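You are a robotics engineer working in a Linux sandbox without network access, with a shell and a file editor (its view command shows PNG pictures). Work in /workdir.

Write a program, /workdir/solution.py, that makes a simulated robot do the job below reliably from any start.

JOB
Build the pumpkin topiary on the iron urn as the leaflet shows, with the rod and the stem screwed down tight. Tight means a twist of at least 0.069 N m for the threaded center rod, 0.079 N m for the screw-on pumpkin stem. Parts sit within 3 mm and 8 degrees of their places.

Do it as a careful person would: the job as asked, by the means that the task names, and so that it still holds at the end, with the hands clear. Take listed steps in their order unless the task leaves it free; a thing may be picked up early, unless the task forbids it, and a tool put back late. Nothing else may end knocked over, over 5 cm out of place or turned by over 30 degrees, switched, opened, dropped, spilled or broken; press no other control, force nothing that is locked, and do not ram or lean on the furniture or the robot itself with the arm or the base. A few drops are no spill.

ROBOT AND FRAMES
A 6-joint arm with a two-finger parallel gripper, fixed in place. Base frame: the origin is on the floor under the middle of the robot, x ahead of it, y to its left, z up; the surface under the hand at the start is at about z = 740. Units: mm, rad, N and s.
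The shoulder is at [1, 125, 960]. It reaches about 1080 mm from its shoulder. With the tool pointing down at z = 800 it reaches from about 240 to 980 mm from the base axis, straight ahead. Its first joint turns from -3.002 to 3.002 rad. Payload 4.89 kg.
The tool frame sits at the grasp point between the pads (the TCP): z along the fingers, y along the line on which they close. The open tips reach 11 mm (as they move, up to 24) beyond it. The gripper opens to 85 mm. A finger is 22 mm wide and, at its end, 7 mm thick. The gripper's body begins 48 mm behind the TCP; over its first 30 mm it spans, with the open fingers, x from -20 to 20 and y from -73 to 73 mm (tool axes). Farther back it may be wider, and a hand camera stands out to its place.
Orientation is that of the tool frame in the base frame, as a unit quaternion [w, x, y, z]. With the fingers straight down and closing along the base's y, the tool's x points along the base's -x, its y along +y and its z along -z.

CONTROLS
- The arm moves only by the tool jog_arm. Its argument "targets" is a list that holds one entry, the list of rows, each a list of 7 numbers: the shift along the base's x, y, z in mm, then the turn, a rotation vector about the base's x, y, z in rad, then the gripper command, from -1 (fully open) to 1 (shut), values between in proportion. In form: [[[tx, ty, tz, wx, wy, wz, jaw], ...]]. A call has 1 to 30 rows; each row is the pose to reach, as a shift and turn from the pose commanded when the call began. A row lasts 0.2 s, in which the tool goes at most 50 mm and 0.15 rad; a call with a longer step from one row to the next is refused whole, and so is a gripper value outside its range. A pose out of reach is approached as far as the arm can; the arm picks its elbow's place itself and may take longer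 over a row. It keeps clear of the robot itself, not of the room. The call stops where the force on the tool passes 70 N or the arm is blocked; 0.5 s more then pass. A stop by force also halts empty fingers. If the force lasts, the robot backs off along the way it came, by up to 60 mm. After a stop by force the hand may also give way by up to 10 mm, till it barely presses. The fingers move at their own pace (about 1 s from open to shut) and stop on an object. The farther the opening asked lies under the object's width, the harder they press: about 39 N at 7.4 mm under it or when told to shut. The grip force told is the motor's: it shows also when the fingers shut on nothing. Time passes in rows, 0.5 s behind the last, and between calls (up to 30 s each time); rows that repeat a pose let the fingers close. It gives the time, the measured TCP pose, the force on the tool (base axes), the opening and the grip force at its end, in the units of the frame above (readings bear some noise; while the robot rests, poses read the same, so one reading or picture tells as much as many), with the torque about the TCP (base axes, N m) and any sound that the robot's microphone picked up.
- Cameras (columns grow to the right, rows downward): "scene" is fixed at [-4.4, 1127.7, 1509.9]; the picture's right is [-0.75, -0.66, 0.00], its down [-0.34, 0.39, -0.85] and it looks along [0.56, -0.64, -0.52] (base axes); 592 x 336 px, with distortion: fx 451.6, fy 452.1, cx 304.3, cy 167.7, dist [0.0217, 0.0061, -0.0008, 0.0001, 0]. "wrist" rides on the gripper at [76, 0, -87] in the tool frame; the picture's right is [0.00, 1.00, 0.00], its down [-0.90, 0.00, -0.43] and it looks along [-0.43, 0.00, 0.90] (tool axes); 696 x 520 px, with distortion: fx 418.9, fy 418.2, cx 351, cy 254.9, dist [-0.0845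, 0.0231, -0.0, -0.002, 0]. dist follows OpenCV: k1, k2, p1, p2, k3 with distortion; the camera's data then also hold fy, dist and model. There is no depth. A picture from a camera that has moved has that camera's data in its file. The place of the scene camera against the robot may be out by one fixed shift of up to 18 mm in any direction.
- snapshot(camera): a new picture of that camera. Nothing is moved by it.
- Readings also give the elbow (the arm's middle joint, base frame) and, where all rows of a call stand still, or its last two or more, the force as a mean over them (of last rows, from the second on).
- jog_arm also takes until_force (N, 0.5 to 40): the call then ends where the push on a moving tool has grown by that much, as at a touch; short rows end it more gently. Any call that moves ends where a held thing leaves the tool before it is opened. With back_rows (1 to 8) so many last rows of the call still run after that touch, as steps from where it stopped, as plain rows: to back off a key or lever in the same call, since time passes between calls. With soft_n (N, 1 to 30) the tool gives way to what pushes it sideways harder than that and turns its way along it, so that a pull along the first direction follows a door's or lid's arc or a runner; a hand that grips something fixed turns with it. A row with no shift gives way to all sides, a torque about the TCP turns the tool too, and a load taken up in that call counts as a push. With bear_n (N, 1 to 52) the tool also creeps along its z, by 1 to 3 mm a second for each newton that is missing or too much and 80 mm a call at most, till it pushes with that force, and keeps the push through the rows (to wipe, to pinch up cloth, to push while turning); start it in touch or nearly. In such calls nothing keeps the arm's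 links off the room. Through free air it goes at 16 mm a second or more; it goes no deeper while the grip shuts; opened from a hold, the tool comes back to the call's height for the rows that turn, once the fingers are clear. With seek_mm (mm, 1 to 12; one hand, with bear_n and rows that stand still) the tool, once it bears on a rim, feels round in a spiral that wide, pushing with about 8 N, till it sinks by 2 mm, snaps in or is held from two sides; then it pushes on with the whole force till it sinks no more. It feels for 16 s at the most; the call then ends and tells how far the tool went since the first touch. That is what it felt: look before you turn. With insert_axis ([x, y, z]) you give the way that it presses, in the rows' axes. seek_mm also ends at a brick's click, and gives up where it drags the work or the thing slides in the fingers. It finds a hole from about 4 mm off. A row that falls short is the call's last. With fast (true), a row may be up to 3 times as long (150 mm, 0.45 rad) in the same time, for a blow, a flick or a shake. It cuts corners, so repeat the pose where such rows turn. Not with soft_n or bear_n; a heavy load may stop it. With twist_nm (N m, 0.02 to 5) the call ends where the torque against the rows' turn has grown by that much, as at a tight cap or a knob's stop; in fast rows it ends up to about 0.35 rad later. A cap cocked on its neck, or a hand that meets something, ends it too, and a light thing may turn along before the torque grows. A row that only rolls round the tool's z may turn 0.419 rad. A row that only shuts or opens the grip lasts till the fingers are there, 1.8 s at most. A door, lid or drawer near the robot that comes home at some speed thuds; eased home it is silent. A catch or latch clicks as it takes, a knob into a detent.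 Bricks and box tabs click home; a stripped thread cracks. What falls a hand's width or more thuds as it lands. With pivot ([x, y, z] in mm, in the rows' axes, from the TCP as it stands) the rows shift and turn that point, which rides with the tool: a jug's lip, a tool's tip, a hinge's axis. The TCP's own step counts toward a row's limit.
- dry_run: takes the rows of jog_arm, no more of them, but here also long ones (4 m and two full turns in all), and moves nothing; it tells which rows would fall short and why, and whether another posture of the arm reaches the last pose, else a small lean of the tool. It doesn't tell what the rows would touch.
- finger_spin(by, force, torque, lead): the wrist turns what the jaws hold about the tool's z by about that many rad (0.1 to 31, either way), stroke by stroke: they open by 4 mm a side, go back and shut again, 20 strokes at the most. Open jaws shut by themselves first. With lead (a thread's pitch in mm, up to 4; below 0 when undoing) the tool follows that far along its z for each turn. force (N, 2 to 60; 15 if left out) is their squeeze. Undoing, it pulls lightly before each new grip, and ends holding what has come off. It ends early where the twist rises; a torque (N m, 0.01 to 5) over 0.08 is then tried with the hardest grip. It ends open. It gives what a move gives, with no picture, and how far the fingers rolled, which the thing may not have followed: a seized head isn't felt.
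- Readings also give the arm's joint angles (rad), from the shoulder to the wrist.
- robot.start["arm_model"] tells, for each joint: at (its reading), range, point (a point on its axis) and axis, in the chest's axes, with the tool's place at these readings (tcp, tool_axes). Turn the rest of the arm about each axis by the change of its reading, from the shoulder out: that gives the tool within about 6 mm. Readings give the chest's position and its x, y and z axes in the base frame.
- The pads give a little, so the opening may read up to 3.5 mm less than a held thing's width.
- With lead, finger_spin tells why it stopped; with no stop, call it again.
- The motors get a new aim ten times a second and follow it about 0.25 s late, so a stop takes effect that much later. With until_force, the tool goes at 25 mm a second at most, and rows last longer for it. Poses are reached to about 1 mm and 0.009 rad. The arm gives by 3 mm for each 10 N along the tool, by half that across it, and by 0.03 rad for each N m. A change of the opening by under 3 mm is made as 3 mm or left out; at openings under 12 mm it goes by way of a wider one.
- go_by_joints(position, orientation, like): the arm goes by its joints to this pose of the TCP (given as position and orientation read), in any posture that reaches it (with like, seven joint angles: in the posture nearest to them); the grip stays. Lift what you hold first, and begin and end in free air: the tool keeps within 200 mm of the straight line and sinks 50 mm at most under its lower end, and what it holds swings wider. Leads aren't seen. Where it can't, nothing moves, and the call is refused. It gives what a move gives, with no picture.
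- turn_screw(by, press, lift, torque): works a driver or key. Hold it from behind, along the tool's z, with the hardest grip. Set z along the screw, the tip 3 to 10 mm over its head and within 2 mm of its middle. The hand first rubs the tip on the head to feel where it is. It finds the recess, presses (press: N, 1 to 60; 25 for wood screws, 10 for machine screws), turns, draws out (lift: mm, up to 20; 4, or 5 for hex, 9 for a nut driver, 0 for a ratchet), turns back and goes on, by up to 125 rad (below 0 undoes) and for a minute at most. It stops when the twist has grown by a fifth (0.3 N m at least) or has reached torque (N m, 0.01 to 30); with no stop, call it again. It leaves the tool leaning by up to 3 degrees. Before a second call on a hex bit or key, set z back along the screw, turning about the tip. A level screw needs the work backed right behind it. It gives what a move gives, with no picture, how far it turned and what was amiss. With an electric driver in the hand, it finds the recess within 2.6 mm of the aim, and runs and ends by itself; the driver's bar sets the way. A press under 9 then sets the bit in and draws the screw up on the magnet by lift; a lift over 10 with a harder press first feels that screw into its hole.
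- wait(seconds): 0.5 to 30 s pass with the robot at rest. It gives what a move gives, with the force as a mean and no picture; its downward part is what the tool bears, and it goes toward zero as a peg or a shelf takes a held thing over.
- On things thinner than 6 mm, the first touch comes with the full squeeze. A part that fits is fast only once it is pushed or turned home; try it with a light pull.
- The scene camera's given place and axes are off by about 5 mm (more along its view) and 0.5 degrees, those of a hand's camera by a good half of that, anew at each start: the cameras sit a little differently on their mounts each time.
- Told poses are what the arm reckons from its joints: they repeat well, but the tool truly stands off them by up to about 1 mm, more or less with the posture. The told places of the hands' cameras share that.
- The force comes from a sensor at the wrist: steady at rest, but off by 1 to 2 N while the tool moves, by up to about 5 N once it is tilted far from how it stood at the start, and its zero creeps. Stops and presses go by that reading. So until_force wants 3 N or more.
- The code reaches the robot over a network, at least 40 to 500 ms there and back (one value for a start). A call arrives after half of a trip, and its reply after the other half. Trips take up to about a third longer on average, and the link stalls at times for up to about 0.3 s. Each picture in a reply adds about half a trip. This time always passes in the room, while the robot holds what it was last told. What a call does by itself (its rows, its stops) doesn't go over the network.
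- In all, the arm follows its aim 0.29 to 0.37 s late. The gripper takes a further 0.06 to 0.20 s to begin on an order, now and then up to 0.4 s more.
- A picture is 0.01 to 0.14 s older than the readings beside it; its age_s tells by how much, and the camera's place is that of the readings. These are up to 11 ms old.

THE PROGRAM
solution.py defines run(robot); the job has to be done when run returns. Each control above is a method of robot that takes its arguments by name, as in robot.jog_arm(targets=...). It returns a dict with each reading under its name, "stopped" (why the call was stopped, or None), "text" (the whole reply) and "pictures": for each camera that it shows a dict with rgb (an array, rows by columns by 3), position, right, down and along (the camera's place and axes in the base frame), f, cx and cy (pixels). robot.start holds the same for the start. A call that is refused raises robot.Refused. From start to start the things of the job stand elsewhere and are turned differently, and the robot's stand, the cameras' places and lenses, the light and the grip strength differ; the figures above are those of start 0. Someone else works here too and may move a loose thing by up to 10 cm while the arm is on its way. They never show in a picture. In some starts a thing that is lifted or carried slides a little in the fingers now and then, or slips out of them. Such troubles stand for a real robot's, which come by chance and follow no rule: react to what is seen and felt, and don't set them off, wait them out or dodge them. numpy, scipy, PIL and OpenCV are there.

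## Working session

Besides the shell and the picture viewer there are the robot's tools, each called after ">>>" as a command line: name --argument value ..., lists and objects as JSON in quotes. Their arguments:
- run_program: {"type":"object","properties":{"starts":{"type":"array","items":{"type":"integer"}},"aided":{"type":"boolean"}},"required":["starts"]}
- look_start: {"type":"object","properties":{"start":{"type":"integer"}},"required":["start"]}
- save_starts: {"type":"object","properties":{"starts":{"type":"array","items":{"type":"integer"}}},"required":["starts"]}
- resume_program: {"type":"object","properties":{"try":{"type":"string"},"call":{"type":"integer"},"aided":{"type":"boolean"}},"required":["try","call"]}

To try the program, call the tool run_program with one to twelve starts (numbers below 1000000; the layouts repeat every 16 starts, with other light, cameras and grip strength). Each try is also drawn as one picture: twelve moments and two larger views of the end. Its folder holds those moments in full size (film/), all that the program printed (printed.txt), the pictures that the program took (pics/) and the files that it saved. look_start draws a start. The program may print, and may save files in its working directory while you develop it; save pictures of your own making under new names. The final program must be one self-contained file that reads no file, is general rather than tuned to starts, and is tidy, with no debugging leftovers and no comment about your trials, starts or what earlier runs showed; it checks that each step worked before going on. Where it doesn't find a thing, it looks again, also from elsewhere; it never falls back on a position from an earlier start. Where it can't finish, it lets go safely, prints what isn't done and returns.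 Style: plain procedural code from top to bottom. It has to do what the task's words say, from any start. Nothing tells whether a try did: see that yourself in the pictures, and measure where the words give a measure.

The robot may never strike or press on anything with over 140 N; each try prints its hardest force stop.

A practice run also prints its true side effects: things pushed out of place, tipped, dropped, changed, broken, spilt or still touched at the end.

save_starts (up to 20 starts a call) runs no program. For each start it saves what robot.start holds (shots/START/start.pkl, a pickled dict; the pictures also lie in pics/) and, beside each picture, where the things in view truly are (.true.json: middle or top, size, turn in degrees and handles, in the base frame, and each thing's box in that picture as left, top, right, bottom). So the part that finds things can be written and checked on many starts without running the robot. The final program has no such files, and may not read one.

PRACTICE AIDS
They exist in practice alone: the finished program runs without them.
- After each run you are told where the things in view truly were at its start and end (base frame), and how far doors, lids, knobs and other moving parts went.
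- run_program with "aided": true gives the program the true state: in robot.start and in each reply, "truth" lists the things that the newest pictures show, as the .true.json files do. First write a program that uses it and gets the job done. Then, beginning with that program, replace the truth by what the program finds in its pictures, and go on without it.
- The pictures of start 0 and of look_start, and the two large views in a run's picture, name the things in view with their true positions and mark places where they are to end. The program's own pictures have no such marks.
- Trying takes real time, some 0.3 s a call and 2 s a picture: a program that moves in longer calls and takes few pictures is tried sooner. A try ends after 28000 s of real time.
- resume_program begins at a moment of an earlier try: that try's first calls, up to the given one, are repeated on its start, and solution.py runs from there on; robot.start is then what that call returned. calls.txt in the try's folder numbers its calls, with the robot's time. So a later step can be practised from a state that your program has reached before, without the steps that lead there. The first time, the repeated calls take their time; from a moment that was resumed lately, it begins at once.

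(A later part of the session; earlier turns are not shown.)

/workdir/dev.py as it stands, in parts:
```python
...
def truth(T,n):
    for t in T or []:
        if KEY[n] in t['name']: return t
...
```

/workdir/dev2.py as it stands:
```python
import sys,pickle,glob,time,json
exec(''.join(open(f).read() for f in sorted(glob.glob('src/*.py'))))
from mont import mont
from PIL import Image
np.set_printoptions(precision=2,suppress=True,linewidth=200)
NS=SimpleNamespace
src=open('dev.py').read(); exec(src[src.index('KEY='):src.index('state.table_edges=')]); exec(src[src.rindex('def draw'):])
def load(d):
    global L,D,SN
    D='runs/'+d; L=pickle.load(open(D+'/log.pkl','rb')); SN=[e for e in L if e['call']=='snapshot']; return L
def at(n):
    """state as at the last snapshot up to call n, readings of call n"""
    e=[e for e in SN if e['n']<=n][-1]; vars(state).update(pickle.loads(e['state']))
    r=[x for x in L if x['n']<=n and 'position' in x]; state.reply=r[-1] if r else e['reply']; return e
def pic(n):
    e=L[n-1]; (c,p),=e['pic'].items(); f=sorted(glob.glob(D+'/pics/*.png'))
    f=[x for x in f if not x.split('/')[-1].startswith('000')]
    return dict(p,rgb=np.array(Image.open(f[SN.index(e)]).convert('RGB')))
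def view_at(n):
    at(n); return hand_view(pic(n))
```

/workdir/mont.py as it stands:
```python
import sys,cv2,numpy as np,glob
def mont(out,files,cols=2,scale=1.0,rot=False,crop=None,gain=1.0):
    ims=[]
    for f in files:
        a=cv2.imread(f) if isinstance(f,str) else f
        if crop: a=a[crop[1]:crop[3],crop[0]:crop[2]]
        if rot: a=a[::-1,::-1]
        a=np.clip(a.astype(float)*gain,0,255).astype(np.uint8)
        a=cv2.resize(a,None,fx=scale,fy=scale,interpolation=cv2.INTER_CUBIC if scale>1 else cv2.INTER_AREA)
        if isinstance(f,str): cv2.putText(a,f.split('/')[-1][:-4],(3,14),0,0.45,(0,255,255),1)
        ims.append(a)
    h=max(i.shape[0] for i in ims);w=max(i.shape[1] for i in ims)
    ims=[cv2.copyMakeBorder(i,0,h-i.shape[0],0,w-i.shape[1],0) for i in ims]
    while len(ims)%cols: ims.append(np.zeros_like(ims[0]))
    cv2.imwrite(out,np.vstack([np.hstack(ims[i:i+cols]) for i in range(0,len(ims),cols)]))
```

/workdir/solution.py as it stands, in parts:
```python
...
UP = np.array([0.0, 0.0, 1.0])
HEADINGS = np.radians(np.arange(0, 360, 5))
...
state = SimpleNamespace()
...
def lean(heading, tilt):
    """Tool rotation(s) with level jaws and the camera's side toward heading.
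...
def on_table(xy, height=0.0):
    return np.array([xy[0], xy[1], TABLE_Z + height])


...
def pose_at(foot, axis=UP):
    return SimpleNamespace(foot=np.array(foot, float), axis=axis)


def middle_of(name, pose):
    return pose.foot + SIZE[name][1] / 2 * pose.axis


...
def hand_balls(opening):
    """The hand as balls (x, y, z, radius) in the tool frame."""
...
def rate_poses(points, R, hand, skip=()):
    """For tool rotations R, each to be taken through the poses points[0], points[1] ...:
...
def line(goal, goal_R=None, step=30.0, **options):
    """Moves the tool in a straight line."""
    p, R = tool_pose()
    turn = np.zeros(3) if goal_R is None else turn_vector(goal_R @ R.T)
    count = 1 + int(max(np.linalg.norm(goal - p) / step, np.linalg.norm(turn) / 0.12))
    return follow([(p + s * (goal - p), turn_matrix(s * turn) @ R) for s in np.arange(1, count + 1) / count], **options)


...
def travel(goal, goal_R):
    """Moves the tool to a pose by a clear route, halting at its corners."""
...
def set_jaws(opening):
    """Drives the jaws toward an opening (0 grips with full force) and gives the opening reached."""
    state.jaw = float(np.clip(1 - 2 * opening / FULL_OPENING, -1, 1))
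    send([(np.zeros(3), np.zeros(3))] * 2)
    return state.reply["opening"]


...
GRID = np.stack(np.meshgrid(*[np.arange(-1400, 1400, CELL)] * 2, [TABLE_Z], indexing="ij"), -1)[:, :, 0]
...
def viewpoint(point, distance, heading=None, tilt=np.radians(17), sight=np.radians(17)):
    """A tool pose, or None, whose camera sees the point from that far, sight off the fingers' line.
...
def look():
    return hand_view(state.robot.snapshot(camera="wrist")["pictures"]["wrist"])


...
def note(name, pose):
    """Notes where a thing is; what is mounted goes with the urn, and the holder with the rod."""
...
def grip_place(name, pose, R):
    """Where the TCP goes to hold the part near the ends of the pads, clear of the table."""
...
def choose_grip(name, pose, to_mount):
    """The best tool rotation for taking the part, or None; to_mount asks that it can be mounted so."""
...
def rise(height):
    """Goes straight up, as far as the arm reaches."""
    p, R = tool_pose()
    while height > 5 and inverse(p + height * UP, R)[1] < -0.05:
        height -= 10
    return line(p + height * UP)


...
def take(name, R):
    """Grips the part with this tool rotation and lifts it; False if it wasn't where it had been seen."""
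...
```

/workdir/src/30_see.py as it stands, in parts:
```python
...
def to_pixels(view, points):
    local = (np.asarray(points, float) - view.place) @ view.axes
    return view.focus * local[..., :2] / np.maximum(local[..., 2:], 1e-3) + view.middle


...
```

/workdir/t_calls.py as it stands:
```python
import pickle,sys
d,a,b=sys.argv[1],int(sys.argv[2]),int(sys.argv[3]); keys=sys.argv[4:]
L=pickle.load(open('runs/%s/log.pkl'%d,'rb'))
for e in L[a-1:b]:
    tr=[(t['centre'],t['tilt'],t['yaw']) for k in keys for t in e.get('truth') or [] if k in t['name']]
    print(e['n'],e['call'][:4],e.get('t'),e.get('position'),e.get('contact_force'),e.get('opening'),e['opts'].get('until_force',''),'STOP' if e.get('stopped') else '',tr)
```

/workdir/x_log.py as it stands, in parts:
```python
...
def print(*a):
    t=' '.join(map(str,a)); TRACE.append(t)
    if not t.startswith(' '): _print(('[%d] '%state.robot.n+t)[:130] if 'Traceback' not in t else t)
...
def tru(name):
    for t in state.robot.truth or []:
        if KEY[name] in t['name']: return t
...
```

View /workdir/v/a.png

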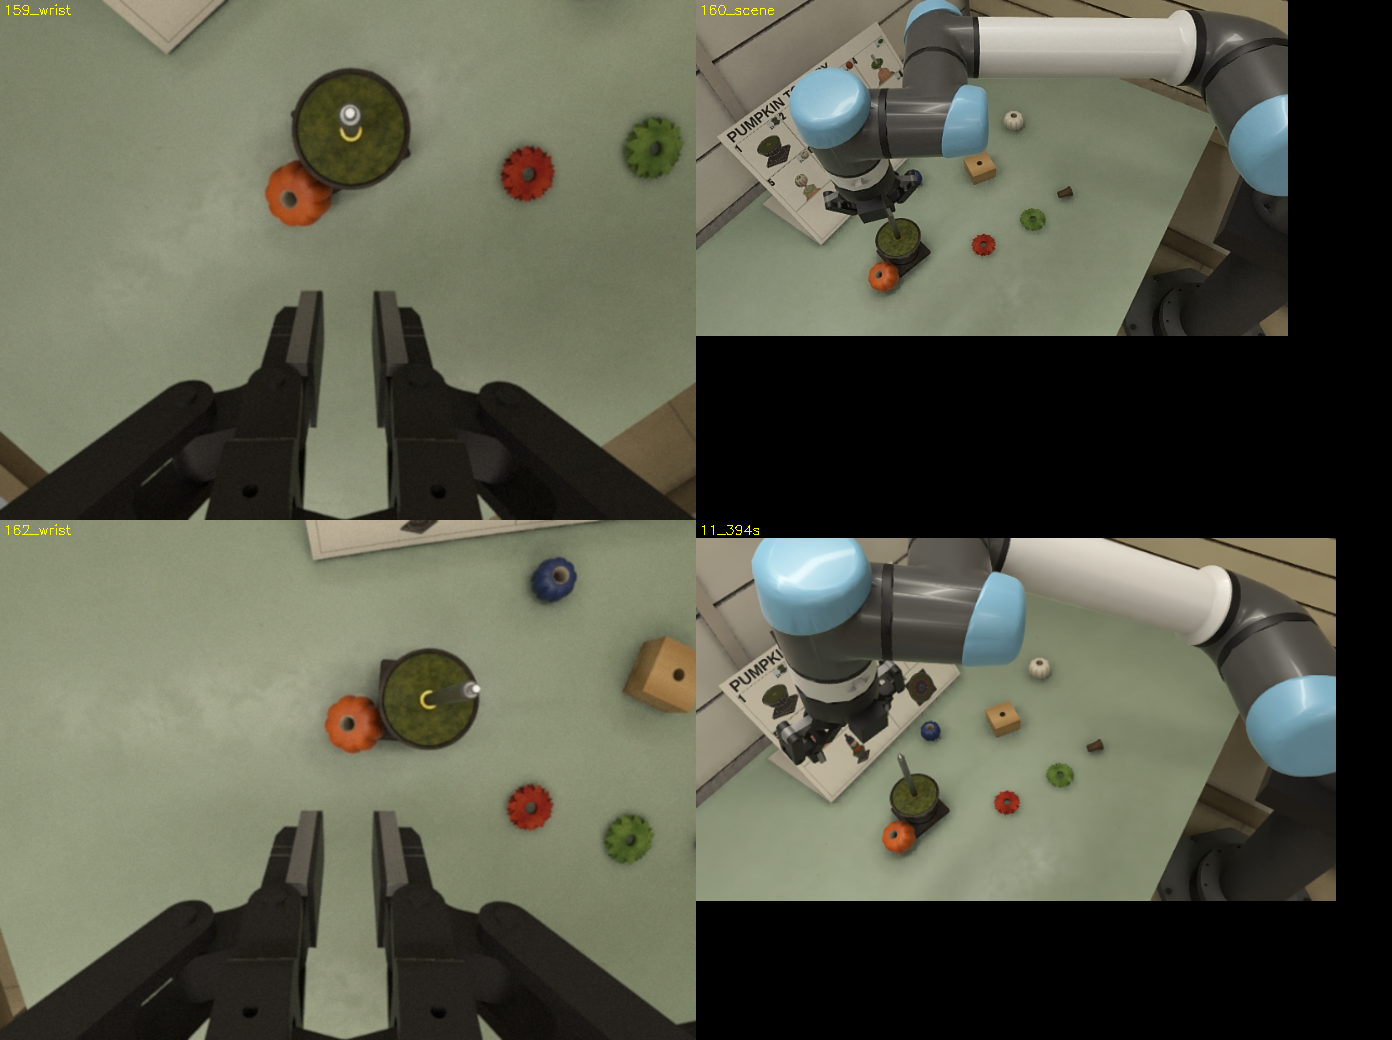

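```bash
cd /workdir && python3 t_calls.py 021_start11 147 176 white holder | cut -c1-200 | awk 'NR<4||NR>13'; python3 t_calls.py 021_start11 344 345 white orange green 'red l' blue stem| cut -c60-400; python3 t_calls.py 021_start11 235 238 stem; python3 t_calls.py 019_start3 214 217 stem;  python3 t_calls.py 021_start7 26 29 threaded; cat > t1.py <<'E'
exec(open('dev2.py').read())
ims=[]
def crop(n,name):
    v=view_at(n); t=truth(L[n-1]['truth'],name)
    if not t: return
    u=to_pixels(v,t['centre']).astype(int); s=int(40*v.focus/((t['centre']-v.place)@v.axes[:,2]))
    if not(0<u[0]<696 and 0<u[1]<520): return
    im=cv2.copyMakeBorder(np.clip(v.rgb[...,::-1]*1.3,0,255).astype(np.uint8),s,s,s,s,0)[u[1]:u[1]+2*s,u[0]:u[0]+2*s]
    im=cv2.resize(im,(230,230),interpolation=cv2.INTER_CUBIC); cv2.putText(im,'%d t%d'%(n,t['tilt']),(3,14),0,.5,(0,255,255),1); ims.append(im)
load('021_start10')
for e in SN:
    if 'wrist' in e['pic'] and (e['n']>110 or e['n']<8): crop(e['n'],'orange')
load('021_start11')
for e in SN:
    if 'wrist' in e['pic'] and 140<e['n']<180: crop(e['n'],'white')
mont('v/a.png',ims,6)
E
python3 t1.py
```

```text
147 jog_ 350.6 [685.4, 204.7, 765.0] [-0.1, 0.3, 1.3] 49.2   [([688.0, 209.0, 759.0], 0, 29.0), ([803.0, 156.0, 757.0], 0, -123.0)]
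148 jog_ 352.2 [685.2, 205.1, 825.0] [-0.2, 0.7, 1.1] 34.0  STOP [([754.0, 183.0, 760.0], 178, 105.0), ([807.0, 153.0, 757.0], 0, -122.0)]
149 wait 354.3 [685.2, 205.1, 825.0] [-0.1, 0.3, 1.3] 0.0   [([753.0, 183.0, 759.0], 180, 109.0), ([807.0, 153.0, 757.0], 0, -122.0)]
160 snap None None None None   [([753.0, 183.0, 759.0], 180, 109.0), ([807.0, 153.0, 757.0], 0, -122.0)]
161 jog_ 375.5 [871.6, 149.9, 1084.1] [-0.2, -0.6, -0.8] 16.0   [([753.0, 183.0, 759.0], 180, 109.0), ([807.0, 153.0, 757.0], 0, -122.0)]
162 snap None None None None   [([753.0, 183.0, 759.0], 180, 109.0), ([807.0, 153.0, 757.0], 0, -122.0)]
163 jog_ 377.8 [871.6, 149.6, 1084.2] [0.2, -0.2, -0.8] 71.6   [([753.0, 183.0, 759.0], 180, 109.0), ([807.0, 153.0, 757.0], 0, -122.0)]
164 jog_ 380.4 [748.7, 186.7, 825.2] [-0.4, -0.4, 0.3] 71.6   [([734.0, 233.0, 759.0], 180, 116.0), ([807.0, 153.0, 757.0], 0, -122.0)]
165 snap None None None None   []
166 jog_ 383.3 [709.3, 211.6, 1083.5] [0.1, -0.1, -1.0] 71.6   []
167 snap None None None None   []
168 jog_ 385.0 [709.4, 211.6, 1083.2] [-0.1, -0.2, -0.3] 71.6   []
169 jog_ 389.0 [728.7, 223.7, 926.0] [0.2, 0.3, 0.3] 71.6   []
170 jog_ 392.8 [736.0, 228.7, 825.8] [0.4, 0.1, 0.0] 71.6   []
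171 snap None None None None   []
172 jog_ 394.3 [737.1, 229.1, 817.7] [0.6, 1.0, -0.6] 71.6   []
173 jog_ 397.5 [736.5, 228.0, 765.4] [1.0, 1.2, 0.0] 71.6 6  []
174 jog_ 399.9 [736.5, 227.9, 765.6] [1.2, 0.8, 0.3] 50.0   [([734.0, 232.0, 759.0], 180, 117.0), ([807.0, 153.0, 757.0], 0, -122.0)]
175 jog_ 401.5 [735.9, 227.7, 825.4] [0.8, 0.4, -1.4] 50.0   [([733.0, 233.0, 819.0], 180, 117.0), ([807.0, 153.0, 757.0], 0, -122.0)]
176 jog_ 403.6 [775.6, 230.1, 1007.2] [0.0, 0.3, -1.0] 49.2   [([774.0, 234.0, 1000.0], 175, 101.0), ([807.0, 153.0, 757.0], 0, -122.0)]
   [([728.0, 362.0, 884.0], 180, 106.0), ([728.0, 362.0, 834.0], 0, -148.0), ([728.0, 361.0, 860.0], 0, -86.0), ([728.0, 363.0, 907.0], 0, -6.0), ([729.0, 362.0, 928.0], 0, -98.0), ([728.0, 362.0, 960.0], 0, 118.0)]
   [([728.0, 362.0, 884.0], 180, 106.0), ([728.0, 362.0, 834.0], 0, -148.0), ([728.0, 361.0, 860.0], 0, -86.0), ([728.0, 363.0, 907.0], 0, -6.0), ([729.0, 362.0, 928.0], 0, -98.0), ([728.0, 362.0, 960.0], 0, 118.0)]
235 jog_ 510.4 [852.1, 256.9, 827.3] [-0.6, 0.4, 0.7] 16.8   [([868.0, 264.0, 810.0], 97, 146.0)]
236 jog_ 513.7 [679.2, 264.4, 875.8] [-0.5, -0.4, -0.1] 0.0  STOP [([651.0, 194.0, 750.0], 98, 150.0)]
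237 wait 515.8 [679.2, 264.4, 875.7] [-0.5, -0.2, -0.6] 0.0   [([651.0, 194.0, 750.0], 98, 150.0)]
238 jog_ 517.4 [679.2, 264.4, 875.7] [-0.3, -0.4, -0.4] 16.0   [([651.0, 194.0, 750.0], 98, 150.0)]
214 jog_ 466.4 [549.2, 162.5, 826.3] [-1.8, -0.1, -0.7] 16.7   [([531.0, 164.0, 810.0], 98, -67.0)]
215 jog_ 467.6 [551.8, 197.2, 846.8] [-1.6, -0.4, -0.2] 0.0  STOP [([514.0, 177.0, 756.0], 0, 164.0)]
216 wait 469.8 [551.8, 197.3, 846.8] [-1.6, -0.8, -0.4] 0.0   [([514.0, 177.0, 756.0], 0, 164.0)]
217 jog_ 471.5 [551.8, 197.3, 846.8] [-1.8, -0.8, -0.3] 16.0   [([514.0, 177.0, 756.0], 0, 164.0)]
26 jog_ 41.4 [803.5, 190.5, 859.7] [-0.1, -0.6, 0.4] 11.9   [([803.0, 190.0, 815.0], 0, -83.0)]
27 jog_ 42.6 [803.0, 190.4, 919.9] [0.3, 0.0, -0.3] 0.0  STOP [([804.0, 190.0, 815.0], 0, -91.0)]
28 wait 44.7 [803.0, 190.4, 919.8] [0.1, 0.1, -0.4] 0.0   [([803.0, 190.0, 815.0], 0, -91.0)]
29 jog_ 46.1 [803.0, 190.4, 919.8] [0.1, 0.1, -0.6] 15.8   [([803.0, 190.0, 815.0], 0, -91.0)]
```

View /workdir/v/a.png

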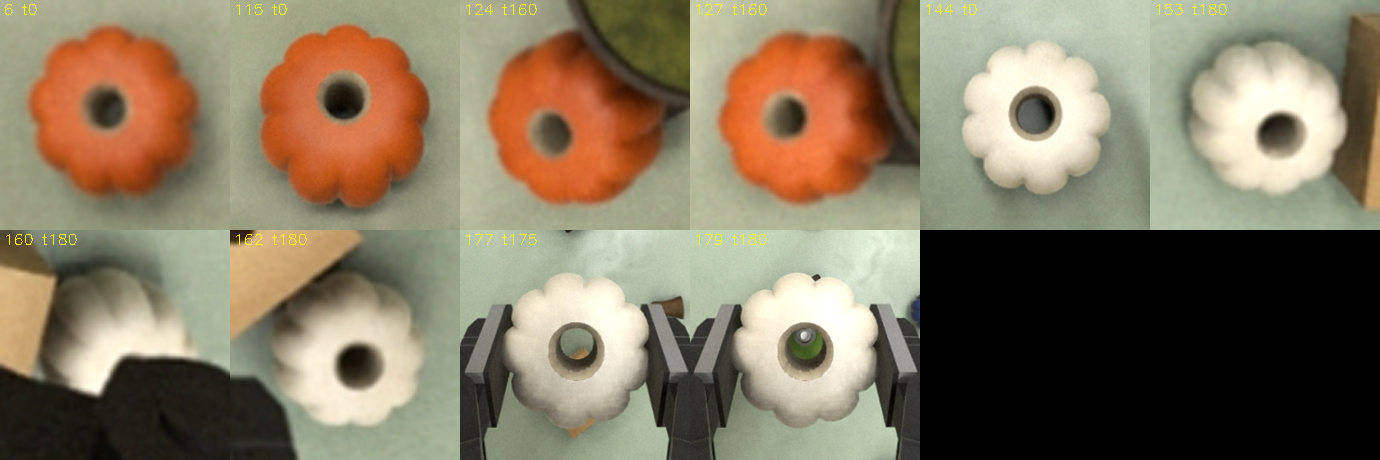

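```bash
cd /workdir && cat > mkx.sh <<'E'
#!/bin/bash
# mkx.sh run call body.py : solution that restores the program's state as of that call, then runs body(robot)
cd /workdir; cat src/*.py x_log.py > solution.py
python3 - "$1" "$2" >> solution.py <<'P'
import sys,pickle,base64
L=pickle.load(open('runs/%s/log.pkl'%sys.argv[1],'rb')); n=int(sys.argv[2])
e=[e for e in L if e['call']=='snapshot' and e['n']<=n][-1]
print('SAVED=%r'%base64.b64encode(e['state']))
print('''
def _run(robot):
    import base64
    vars(state).update(pickle.loads(base64.b64decode(SAVED)))
    state.robot=robot; state.reply=robot.wait(seconds=0.5)
    state.table_map, state.paper_map = np.zeros((2, *GRID.shape[:2]), bool)
    state.table_map=(GRID[...,:2]@state.table_edges[:,:2].T+state.table_edges[:,2]).max(-1)<0
    body(robot)
''')
P
cat $3 >> solution.py; python3 -c "import solution"
E
chmod +x mkx.sh; cat > b1.py <<'E'
def body(robot):
    state.held=None; set_jaws(85); rise(60)
    t=tru('white'); c=np.array(t['centre']); note('white',pose_at(on_table(c)))
    for d,tilt,s in ((150,30,30),(250,25,25),(170,48,25),(170,0,28),(200,-30,25)):
        P=viewpoint(c+19*UP,d,None,np.radians(tilt),np.radians(s))
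        if P: travel(*P); look()
E
./mkx.sh 021_start11 164 b1.py; head -c 600 runs/021_start11/calls.txt; grep -c . runs/021_start11/calls.txt; sed -n 160,166p runs/021_start11/calls.txt
```

```text
1 0.1 s snapshot
2 4.1 s jog_arm
3 4.2 s snapshot
4 8.4 s jog_arm
5 8.4 s snapshot
6 11.9 s jog_arm
7 12.0 s snapshot
8 15.4 s jog_arm
9 15.5 s snapshot
10 19.6 s jog_arm
11 20.8 s jog_arm
12 20.9 s snapshot
13 22.6 s jog_arm
14 22.7 s snapshot
15 26.8 s jog_arm
16 27.9 s jog_arm
17 28.0 s snapshot
18 30.3 s jog_arm
19 30.4 s snapshot
20 34.5 s jog_arm
21 34.6 s snapshot
22 36.7 s jog_arm
23 39.5 s jog_arm
24 39.6 s snapshot
25 41.2 s jog_arm
26 44.4 s jog_arm
27 46.1 s jog_arm
28 47.7 s jog_arm
29 50.0 s jog_arm
30 50.0 s snapshot
31 51.6 s jog_arm
32 51.7 s snapshot
33 54.0 s jog_arm
34 56.0345
160 372.9 s snapshot
161 375.5 s jog_arm
162 375.6 s snapshot
163 377.8 s jog_arm
164 380.4 s jog_arm
165 380.5 s snapshot
166 383.3 s jog_arm
```

>>> resume_program --try "021_start11" --call 164 --aided true

```text
start 11: the program ran to its end; ended at 385 s after 3 calls; force stops 0; side effects: none; picture: runs/022_start11/film.png
truly, at the start (base frame, mm): cast iron urn middle [728.0, 362.0, 780.0], turned -124.0 degrees; large orange stacking pumpkin middle [627.0, 582.0, 762.0], turned -127.0 degrees; green leaf collar middle [701.0, -80.0, 744.0], turned -138.0 degrees; medium white stacking pumpkin middle [688.0, 209.0, 759.0], turned 29.0 degrees; red leaf collar middle [676.0, 490.0, 744.0], turned 6.0 degrees; small blue stacking pumpkin middle [845.0, 432.0, 756.0], turned -120.0 degrees; threaded center rod middle [803.0, 156.0, 815.0], turned -123.0 degrees; screw-on pumpkin stem middle [868.0, 264.0, 750.0], turned 146.0 degrees
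truly, at the end (base frame, mm): 
Traceback (most recent call last):
  File "solution.py", line 1543, in run
    try: _run(Spy(robot))
         ~~~~^^^^^^^^^^^^
  File "solution.py", line 1554, in _run
    body(robot)
    ~~~~^^^^^^^
  File "solution.py", line 1558, in body
    t=tru('white'); c=np.array(t['centre']); note('white',pose_at(on_table(c)))
                               ~^^^^^^^^^^
TypeError: 'NoneType' object is not subscriptable
```

>>> resume_program --try "021_start11" --call 143 --aided true

```text
start 11: the program ran to its end; ended at 358 s after 13 calls; force stops 0; side effects: none; picture: runs/023_start11/film.png
truly, at the start (base frame, mm): cast iron urn middle [728.0, 362.0, 780.0], turned -124.0 degrees; large orange stacking pumpkin middle [627.0, 582.0, 762.0], turned -127.0 degrees; green leaf collar middle [701.0, -80.0, 744.0], turned -138.0 degrees; medium white stacking pumpkin middle [688.0, 209.0, 759.0], turned 29.0 degrees; red leaf collar middle [676.0, 490.0, 744.0], turned 6.0 degrees; small blue stacking pumpkin middle [845.0, 432.0, 756.0], turned -120.0 degrees; threaded center rod middle [803.0, 156.0, 815.0], turned -123.0 degrees; screw-on pumpkin stem middle [868.0, 264.0, 750.0], turned 146.0 degrees
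truly, at the end (base frame, mm): cast iron urn middle [728.0, 362.0, 780.0], turned -124.0 degrees; large orange stacking pumpkin middle [728.0, 362.0, 834.0], turned -148.0 degrees; green leaf collar middle [728.0, 361.0, 860.0], turned -86.0 degrees; medium white stacking pumpkin middle [688.0, 209.0, 759.0], turned 29.0 degrees; red leaf collar middle [676.0, 490.0, 744.0], turned 6.0 degrees; small blue stacking pumpkin middle [845.0, 432.0, 756.0], turned -120.0 degrees; threaded center rod middle [728.0, 362.0, 882.0], turned -118.0 degrees; screw-on pumpkin stem middle [868.0, 264.0, 750.0], turned 146.0 degrees; rod holder middle [803.0, 156.0, 757.0], turned -123.0 degrees; topiary leaflet middle [1066.0, 394.0, 873.0], turned -95.0 degrees
```

```bash
cd /workdir && sed -i "s/t=tru('white'); c=np.array(t\['centre'\])/c=np.array([734,233,759.])/" b1.py && ./mkx.sh 021_start11 164 b1.py
```

```text
(no output)
```

>>> resume_program --try "021_start11" --call 164 --aided true

```text
start 11: the program ran to its end; ended at 406 s after 15 calls; force stops 0; side effects: none; picture: runs/024_start11/film.png
truly, at the start (base frame, mm): cast iron urn middle [728.0, 362.0, 780.0], turned -124.0 degrees; large orange stacking pumpkin middle [627.0, 582.0, 762.0], turned -127.0 degrees; green leaf collar middle [701.0, -80.0, 744.0], turned -138.0 degrees; medium white stacking pumpkin middle [688.0, 209.0, 759.0], turned 29.0 degrees; red leaf collar middle [676.0, 490.0, 744.0], turned 6.0 degrees; small blue stacking pumpkin middle [845.0, 432.0, 756.0], turned -120.0 degrees; threaded center rod middle [803.0, 156.0, 815.0], turned -123.0 degrees; screw-on pumpkin stem middle [868.0, 264.0, 750.0], turned 146.0 degrees
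truly, at the end (base frame, mm):
```

```bash
cd /workdir && cat > t1.py <<'E'
exec(open('dev2.py').read())
ims=[]
for d,c in (('023_start11',[688,209,759.]),('024_start11',[734,233,759.])):
  load(d); row=[]
  for e in SN:
    v=view_at(e['n']); u=to_pixels(v,c).astype(int); s=int(36*v.focus/((c-v.place)@v.axes[:,2]))
    im=cv2.copyMakeBorder(np.clip(v.rgb[...,::-1]*1.2,0,255).astype(np.uint8),s,s,s,s,0)[u[1]:u[1]+2*s,u[0]:u[0]+2*s]
    row.append(cv2.resize(im,(290,290),interpolation=cv2.INTER_CUBIC))
  ims+=(row+[row[0]*0]*5)[:5]
for n in (204,208): ims.append(cv2.resize(cv2.imread('runs/021_start11/pics/%d_wrist.png'%n),(290,217)))
mont('v/a.png',ims,5)
E
python3 t1.py
```

```text
(no output)
```

View /workdir/v/a.png

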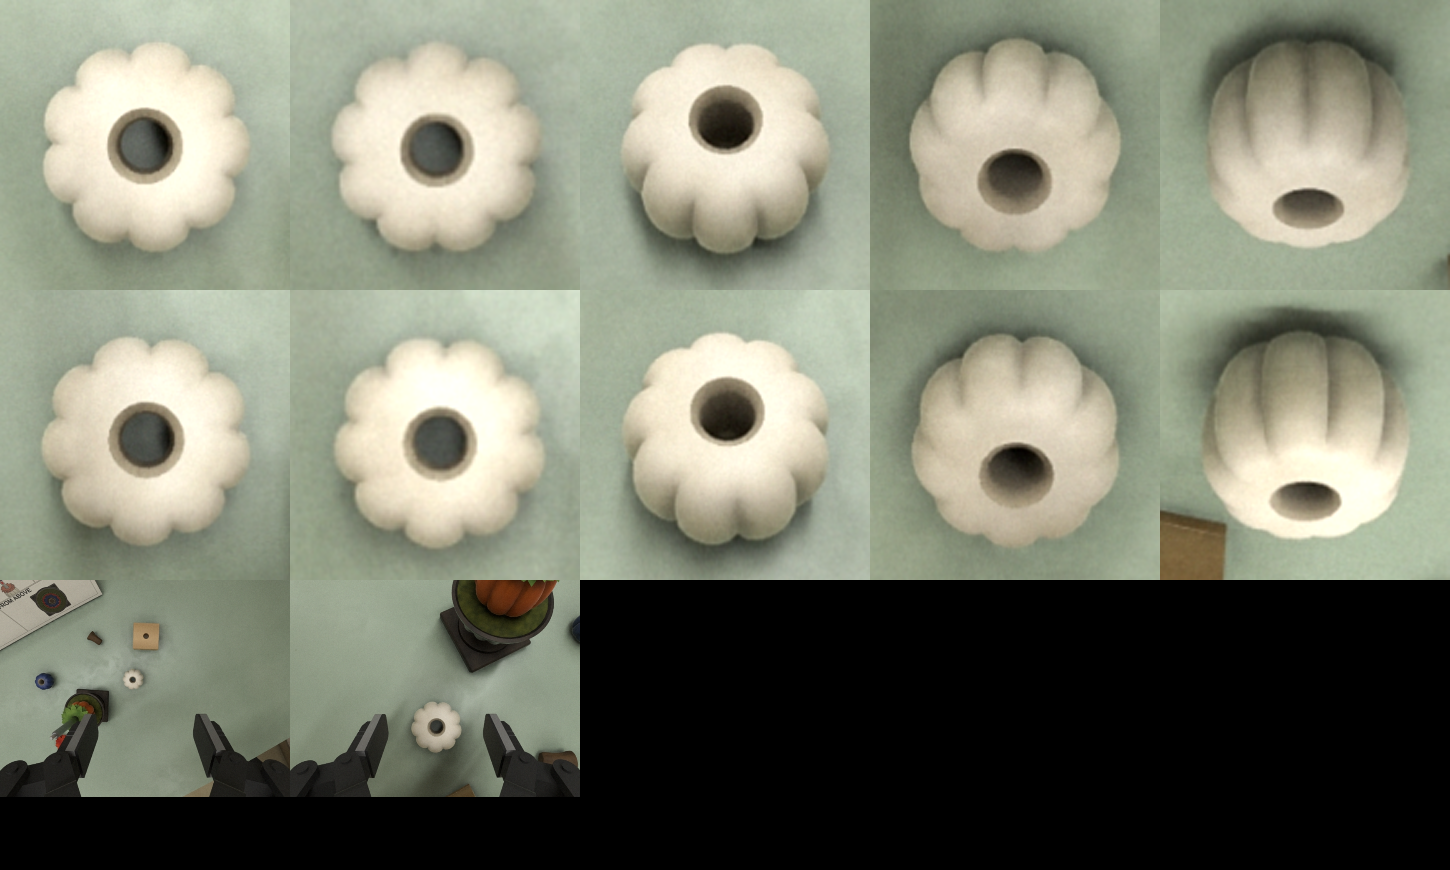

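```bash
cd /workdir && grep -h check_hold runs/0{18,19,21}_*/{trace,printed}.txt 2>/dev/null | grep -E "check_hold \(+(np.float64\()?([2-9]\.|[1-9][0-9])" | cut -c1-170; cat > b1.py <<'E'
def views(c):
    for d,tilt,s in ((150,25,25),(330,17,17),(170,48,22),(180,-30,25)):
        P=viewpoint(c,d,None,np.radians(tilt),np.radians(s))
        if P: travel(*P); look()
def body(robot):
    for name,spot in (('green',[560,-40]),('red',[480,450])):
        views(middle_of(name,state.things[name]))
        R=lean(HEADINGS,np.radians(57)); p=grip_place(name,state.things[name],R)
        gap,cost=rate_poses([p,p+60*UP],R,hand_balls(80),[name])
        R=R[np.argmax(np.minimum(gap,25)-cost)] if gap.max()>3 else None
        if R is None:
            R=lean(HEADINGS,np.radians(50)); p=grip_place(name,state.things[name],R); gap,cost=rate_poses([p,p+60*UP],R,hand_balls(80),[name]); R=R[np.argmax(np.minimum(gap,25)-cost)]
        while not take(name,R): pass
        R=lean(HEADINGS,np.radians(-55)); p=np.tile(on_table(spot,45),(72,1)); gap,cost=rate_poses([p,p+60*UP],R,hand_balls(80),[name]); i=np.argmax(np.minimum(gap,25)-cost); print('gap',gap[i])
        travel(p[0]+60*UP,R[i]); line(p[0]-4*UP,R[i],step=4,until_force=4); set_jaws(80); state.held=None; rise(100)
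        travel(*viewpoint(on_table(spot),400)); look(); t=tru(name); print(t)
        views(np.array(t['centre'])); note(name,pose_at(on_table(t['centre'])))
    R=choose_grip('rod',state.things['rod'],True)
    while not take('rod',R): pass
    R=lean(np.radians(90),np.radians(-40)); travel(on_table([520,80],130),R); set_jaws(60); state.held=None; rise(100)
    travel(*viewpoint(on_table([520,80]),450)); look(); t=tru('rod'); print(t); state.robot.snapshot(camera='scene')
    views(np.array(t['centre']))
E
./mkx.sh 018_start4 25 b1.py; sed -i 's/^    state.robot=robot; state.reply=robot.wait/    state.random=np.random.default_rng(0); state.robot=robot; state.reply=robot.wait/' mkx.sh solution.py
```

```text
  [36] t61 check_hold ((2.1), ([-0.91,  0.28,  1.89]), ([ 0.01, -0.  , -1.  ]), 'err [ 0.98  0.07 -1.59] tilt 1')
  [125] t294 check_hold ((2.4), ([-1.82, -0.14,  1.5 ]), ([ 0.83, -0.  , -0.55]), 'err [ 1.02 -0.45 -1.56] tilt 0')
  [113] t284 check_hold ((4.4), ([-4.37, -0.04,  0.45]), ([ 0.85,  0.  , -0.53]), 'err [ 0.09  0.47 -0.89] tilt 28')
  [132] t321 check_hold ((3.8), ([-3.12, -0.  ,  2.16]), ([ 0.66, -0.  , -0.75]), 'err [-0.25  0.29 -1.43] tilt 8')
  [29] t48 check_hold ((3.0), ([ 0.15, -0.26,  2.98]), ([ 0.01,  0.  , -1.  ]), 'err [0.01 0.79 0.62] tilt 0')
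  [31] t50 check_hold ((3.3), ([1.6 , 0.02, 0.04]), ([-0.01,  0.  , -1.  ]), 'err [-0.06  0.11  3.87] tilt 0')
  [33] t52 check_hold ((2.5), ([ 0.51, -0.26,  2.24]), ([ 0.01,  0.  , -1.  ]), 'err [-0.86  0.31  1.05] tilt 0')
  [217] t462 check_hold ((2.0), ([-0.93,  0.05,  1.73]), ([ 0.81,  0.01, -0.59]), 'err [0.27 0.15 2.76] tilt 25')
  [291] t580 check_hold ((2.2), ([ 0.37, -0.1 ,  2.21]), ([ 0.8,  0. , -0.6]), 'err [ 0.36 -0.15 -2.5 ] tilt 23')
  [293] t582 check_hold ((2.8), ([ 0.27, -0.91, -0.45]), ([ 0.83,  0.02, -0.55]), 'err [ 0.52  0.33 -1.11] tilt 1')
```

>>> resume_program --try "018_start4" --call 25 --aided true

```text
start 4: the program ran to its end; ended at 105 s after 27 calls; force stops 0; side effects: none; picture: runs/025_start4/film.png
truly, at the start (base frame, mm): cast iron urn middle [524.0, 262.0, 780.0], turned -111.0 degrees; large orange stacking pumpkin middle [633.0, 563.0, 762.0], turned 40.0 degrees; green leaf collar middle [674.0, -2.0, 744.0], turned 133.0 degrees; medium white stacking pumpkin middle [757.0, 286.0, 759.0], turned -68.0 degrees; red leaf collar middle [675.0, 316.0, 744.0], turned 108.0 degrees; small blue stacking pumpkin middle [611.0, 464.0, 756.0], turned -52.0 degrees; threaded center rod middle [752.0, 132.0, 815.0], turned -110.0 degrees; screw-on pumpkin stem middle [605.0, 111.0, 750.0], turned 89.0 degrees
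truly, at the end (base frame, mm): 
[18] gap 13.85917508865839
[27] None
Traceback (most recent call last):
  File "solution.py", line 1543, in run
    try: _run(Spy(robot))
         ~~~~^^^^^^^^^^^^
  File "solution.py", line 1554, in _run
    body(robot)
    ~~~~^^^^^^^
  File "solution.py", line 1572, in body
    views(np.array(t['centre'])); note(name,pose_at(on_table(t['centre'])))
                   ~^^^^^^^^^^
TypeError: 'NoneType' object is not subscriptable
```

```bash
cd /workdir && cat runs/025_start4/trace.txt | cut -c1-200 | head; python3 t_calls.py 025_start4 18 27 green; python3 - <<'E'
from mont import mont; import glob
a=sorted(glob.glob('runs/025_start4/pics/*.png'))[-1:]+[sorted(glob.glob('runs/025_start4/film/*.png'))[-1]]
mont('v/a.png',a,2)
E
```

```text
  [18] t83 take ('green', True, 'h130 t57', 57.7, (([-15.28,  -0.  ,  17.39]), ([ 0.84,  0.  , -0.55])))
gap 13.85917508865839
None
Traceback (most recent call last):
  File "solution.py", line 1543, in run
    try: _run(Spy(robot))
         ~~~~^^^^^^^^^^^^
  File "solution.py", line 1554, in _run
    body(robot)
    ~~~~^^^^^^^
18 jog_ 82.7 [678.3, -5.7, 821.7] [-0.8, -0.6, -1.9] 57.7   [([674.0, -1.0, 804.0], 0, 133.0)]
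19 jog_ 86.8 [567.5, -29.3, 829.8] [0.1, -1.2, -0.3] 57.7   [([553.0, -42.0, 828.0], 102, 157.0)]
20 jog_ 88.7 [560.4, -39.2, 845.2] [0.7, -1.1, 0.0] 57.7   [([545.0, -51.0, 846.0], 112, -153.0)]
21 jog_ 92.8 [560.3, -40.7, 784.7] [0.2, -1.0, 0.2] 57.7 4  [([545.0, -52.0, 785.0], 112, -153.0)]
22 jog_ 94.0 [560.0, -40.6, 781.1] [0.5, -1.2, 0.4] 57.7 4  [([545.0, -52.0, 781.0], 112, -153.0)]
23 jog_ 95.9 [560.0, -40.6, 781.1] [0.6, -1.1, 0.4] 80.3   []
24 jog_ 97.8 [560.0, -40.3, 881.1] [0.5, -1.1, -0.5] 80.3   []
25 jog_ 101.9 [597.6, -40.2, 985.6] [-0.5, -0.4, -0.6] 80.3   []
26 jog_ 104.2 [611.9, -40.2, 1033.8] [-0.6, -0.3, -1.0] 80.3   []
27 snap None None None None   []
```

View /workdir/v/a.png

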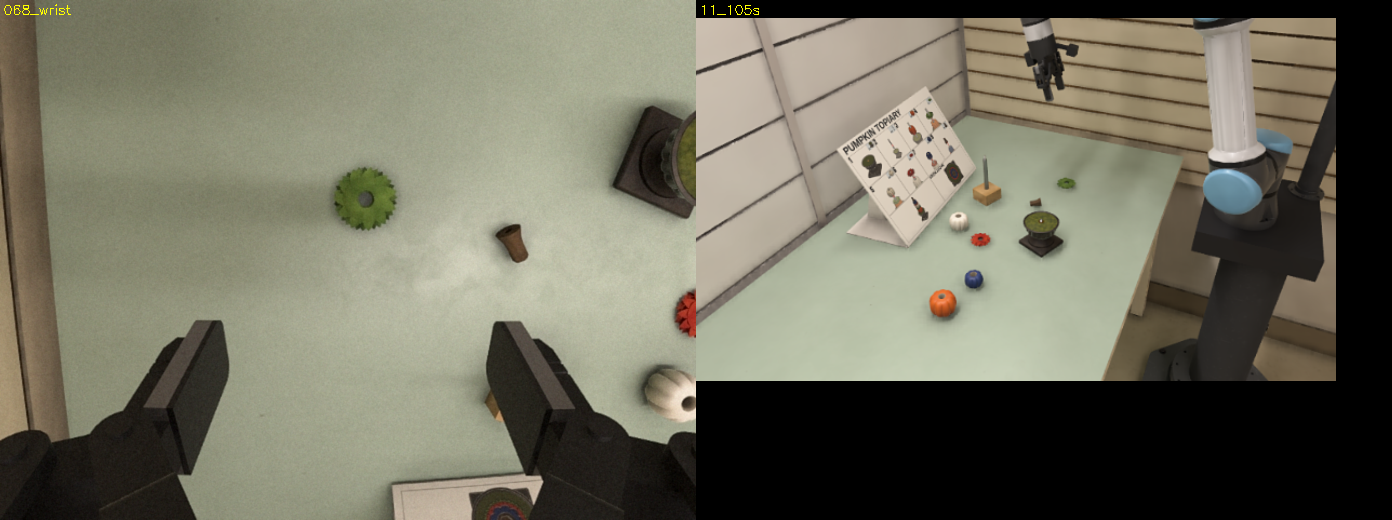

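```bash
cd /workdir && ls && cat mk.sh mkx.sh && wc -l src/*.py && cat src/00_head.py src/10_arm.py
```

```text
b1.py
cal4.pkl
cam0.py
col0.py
dev.py
dev2.py
ed.py
kin0.py
lib0.py
mk.sh
mkx.sh
mont.py
pics
runs
shots
solution.py
src
start0
t1.py
t_cal.py
t_calls.py
t_coarse.py
t_dist.py
t_fit.py
t_mask.py
t_shape.py
t_shape2.py
t_shape3.py
t_twist.py
v
x_aid.py
x_base.py
x_cal.py
x_log.py
x_prof.py
x_stem1.py
x_stem2.py
x_tol.py
#!/bin/bash
cd /workdir; cat src/*.py > solution.py; [ "$1" = final ] || cat x_log.py >> solution.py; python3 -m pyflakes solution.py 2>/dev/null | head; python3 -c "import solution"
#!/bin/bash
# mkx.sh run call body.py : solution that restores the program's state as of that call, then runs body(robot)
cd /workdir; cat src/*.py x_log.py > solution.py
python3 - "$1" "$2" >> solution.py <<'P'
import sys,pickle,base64
L=pickle.load(open('runs/%s/log.pkl'%sys.argv[1],'rb')); n=int(sys.argv[2])
e=[e for e in L if e['call']=='snapshot' and e['n']<=n][-1]
print('SAVED=%r'%base64.b64encode(e['state']))
print('''
def _run(robot):
    import base64
    vars(state).update(pickle.loads(base64.b64decode(SAVED)))
    state.random=np.random.default_rng(0); state.robot=robot; state.reply=robot.wait(seconds=0.5)
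    state.table_map, state.paper_map = np.zeros((2, *GRID.shape[:2]), bool)
    state.table_map=(GRID[...,:2]@state.table_edges[:,:2].T+state.table_edges[:,2]).max(-1)<0
    body(robot)
''')
P
cat $3 >> solution.py; python3 -c "import solution"
  100 src/00_head.py
   88 src/10_arm.py
  217 src/20_plan.py
  121 src/30_see.py
  148 src/32_fit.py
   68 src/35_room.py
  247 src/38_look.py
  234 src/50_handle.py
  259 src/60_build.py
 1482 total
"""Builds the pumpkin topiary: rod, three pumpkins with two leaf collars between them, stem.

Units are mm, rad, N and N m. A part's pose is its foot (the middle of its underside) and
its axis (from the foot to the top). A tool pose is a position p and a rotation matrix R.
"""
from types import SimpleNamespace

import cv2
import numpy as np
from scipy.ndimage import gaussian_filter1d, map_coordinates
from scipy.optimize import least_squares
from scipy.sparse.csgraph import dijkstra
from scipy.spatial import ConvexHull
from scipy.spatial.transform import Rotation

UP = np.array([0.0, 0.0, 1.0])
HEADINGS = np.radians(np.arange(0, 360, 5))
TABLE_Z = 740.0
CAMERA_MOUNT = np.array([76.0, 0.0, -87.0])  # the hand camera's place in the tool frame

# Radius and height of each thing.
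SIZE = {
    "urn": (46.0, 80.0), "holder": (42.0, 35.0), "rod": (6.0, 141.0), "stem": (12.5, 32.0),
    "orange": (29.0, 44.0), "green": (29.0, 9.0), "white": (25.0, 38.0),
    "red": (26.0, 9.0), "blue": (21.0, 32.0),
}
NAME = {
    "urn": "iron urn", "holder": "rod holder", "rod": "center rod", "stem": "stem",
    "orange": "orange pumpkin", "green": "green collar", "white": "white pumpkin",
    "red": "red collar", "blue": "blue pumpkin",
}
STACK = ("orange", "green", "white", "red", "blue")  # the leaflet's steps 3 to 7
PARTS = ("rod", *STACK, "stem")  # in the leaflet's order
# How high over the urn's foot each part's foot ends.
SEAT_HEIGHT = {"rod": 72.0, "orange": 72.0, "green": 116.0, "white": 125.0, "red": 163.0, "blue": 172.0, "stem": 204.0}

# What the program has found out and last commanded.
state = SimpleNamespace()


class Setback(Exception):
    """A step did not go as planned; it may be tried again."""


# ---------------------------------------------------------------- geometry

def unit(v):
    return v / np.linalg.norm(v, axis=-1, keepdims=True)


def level(angle):
    """The horizontal unit vector(s) with this heading."""
    angle = np.asarray(angle, float)
    return np.stack([np.cos(angle), np.sin(angle), np.zeros_like(angle)], -1)


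def dot(a, b):
    return (a * b).sum(-1)


def turn_matrix(vector):
    return Rotation.from_rotvec(vector).as_matrix()


def turn_vector(matrix):
    return Rotation.from_matrix(matrix).as_rotvec()


def lean(heading, tilt):
    """Tool rotation(s) with level jaws and the camera's side toward heading.

    The fingers point tilt off straight down, toward heading: a positive tilt puts the
    camera above the hand.
    """
    heading, tilt = np.broadcast_arrays(np.asarray(heading, float), np.asarray(tilt, float))
    ahead, c, s = level(heading), np.cos(tilt)[..., None], np.sin(tilt)[..., None]
    x, z = c * ahead + s * UP, s * ahead - c * UP
    return np.stack([x, np.cross(z, x), z], -1)


def on_table(xy, height=0.0):
    return np.array([xy[0], xy[1], TABLE_Z + height])


def heading_of(v):
    return np.arctan2(v[..., 1], v[..., 0])


def pose_at(foot, axis=UP):
    return SimpleNamespace(foot=np.array(foot, float), axis=axis)


def middle_of(name, pose):
    return pose.foot + SIZE[name][1] / 2 * pose.axis


def is_upright(pose):
    return pose.axis[2] > 0.9


# ---------------------------------------------------------------- the arm and the hand

JOINT_LOW = np.array([-2.9, -1.2, 0.16, 0.2, 0.45, -2.92])
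JOINT_HIGH = np.array([2.9, 1.85, 2.75, 4.2, 2.6, 2.92])
FULL_OPENING = 85.2
PAD_HALF_WIDTH = 11.0


def read_arm(start):
    """The first axis' place and the link lengths, from the robot's own description."""
    model = start["arm_model"]
    point, axis = np.array(model["point"]), np.array(model["axis"])
    upper, fore = (np.linalg.norm(np.cross(point[b] - point[a], axis[1])) for a, b in ((1, 3), (3, 4)))
    return SimpleNamespace(
        base=point[0] + np.round(start["chest position"]), upper=upper, fore=fore,
        side=(point[5] - point[0]) @ axis[1], link=(point[5] - point[6]) @ axis[5],
        hand=(np.array(model["tcp"]) - point[5]) @ axis[6])


def forward(q):
    """For joint angles q: the tool pose, the elbow, the forearm's end and the wrist's corner."""
    arm = state.arm
    swing, shoulder, elbow, pitch, yaw, roll = (q[..., i, None] for i in range(6))
    ahead = level(swing[..., 0])
    left = np.cross(UP, ahead)
    bend = shoulder + elbow
    at_elbow = arm.base + arm.upper * (np.sin(shoulder) * ahead + np.cos(shoulder) * UP)
    fore_end = at_elbow + arm.fore * (np.sin(bend) * ahead + np.cos(bend) * UP)
    link = np.cos(bend - pitch) * ahead - np.sin(bend - pitch) * UP
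    corner = fore_end + arm.side * left
    z = np.cos(yaw) * left + np.sin(yaw) * np.cross(left, link)
    x = -np.cos(roll) * link - np.sin(roll) * np.cross(z, link)
    p = corner + arm.link * link + arm.hand * z
    return p, np.stack([x, np.cross(z, x), z], -1), at_elbow, fore_end, corner


def inverse(p, R):
    """Elbow-up joint angles for tool pose(s), and how far each is from a joint's limit."""
    arm = state.arm
    z = R[..., 2]
    wrist = p - arm.hand * z - arm.base
    radius = np.maximum(np.hypot(wrist[..., 0], wrist[..., 1]), arm.side)
    swing = np.arctan2(wrist[..., 1], wrist[..., 0]) - np.arcsin(arm.side / radius)
    ahead = level(swing)
    left = np.cross(UP, ahead)
    link = unit(np.cross(z, left) + 1e-9)
    fore_end = wrist - arm.link * link
    out, up = dot(fore_end, ahead), fore_end[..., 2]
    cosine = (out ** 2 + up ** 2 - arm.upper ** 2 - arm.fore ** 2) / (2 * arm.upper * arm.fore)
    elbow = np.arccos(np.clip(cosine, -1, 1))
    shoulder = np.arctan2(out, up) - np.arctan2(arm.fore * np.sin(elbow), arm.upper + arm.fore * np.cos(elbow))
    pitch = shoulder + elbow + np.arctan2(link[..., 2], dot(link, ahead))
    yaw = np.arccos(np.clip(dot(z, left), -1, 1))
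    roll = np.arctan2(-dot(R[..., 0], np.cross(z, link)), -dot(R[..., 0], link))
    q = np.stack(np.broadcast_arrays(swing, shoulder, elbow, pitch, yaw, roll), -1)
    return q, np.minimum(q - JOINT_LOW, JOINT_HIGH - q).min(-1)


def tip_reach(opening):
    """How far the fingertips reach beyond the TCP; they swing on links 57 mm long."""
    return np.sqrt(57.15 ** 2 - (opening / 2 - 5.8) ** 2) - 32.8


def hand_balls(opening):
    """The hand as balls (x, y, z, radius) in the tool frame."""
    tip, half = tip_reach(opening), opening / 2
    balls = [(0, 0, z, 40) for z in range(-135, -280, -28)]
    balls += [(0, y, -70, 22) for y in (-20, 0, 20)] + [(0, 0, -112, 40)]
    balls += [(-41, y, z, 16) for y in (-7, 7) for z in (-90, -103)]
    balls += [(81, 0, -98, 21), (55, 0, -111, 10)]
    for side in (-1, 1):
        balls += [(x, side * (half + 4), tip - back, 4.5) for x in (-7, 7) for back in (4, 15, 26)]
        balls += [(0, side * (half + 12), tip - 42, 17), (0, side * (half * 0.6 + 31), -50, 19),
                  (0, side * (half * 0.4 + 37), -72, 19)]
    return np.array(balls, float)


def part_balls(name, foot, axis):
    """A part as balls."""
    radius, height = SIZE[name]
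    if height > 2 * radius:
        steps = np.linspace(radius, height - radius, 1 + int(height / radius / 1.5))
        return np.array([[*(foot + s * axis), radius] for s in steps])
    across = unit(np.cross(axis, np.eye(3)[np.argmin(np.abs(axis))]))
    rim = turn_matrix(np.outer(np.arange(12) * np.pi / 6, axis)) @ across * (radius - height / 2)
    return np.column_stack([foot + axis * height / 2 + rim, np.full(12, height / 2)])
```

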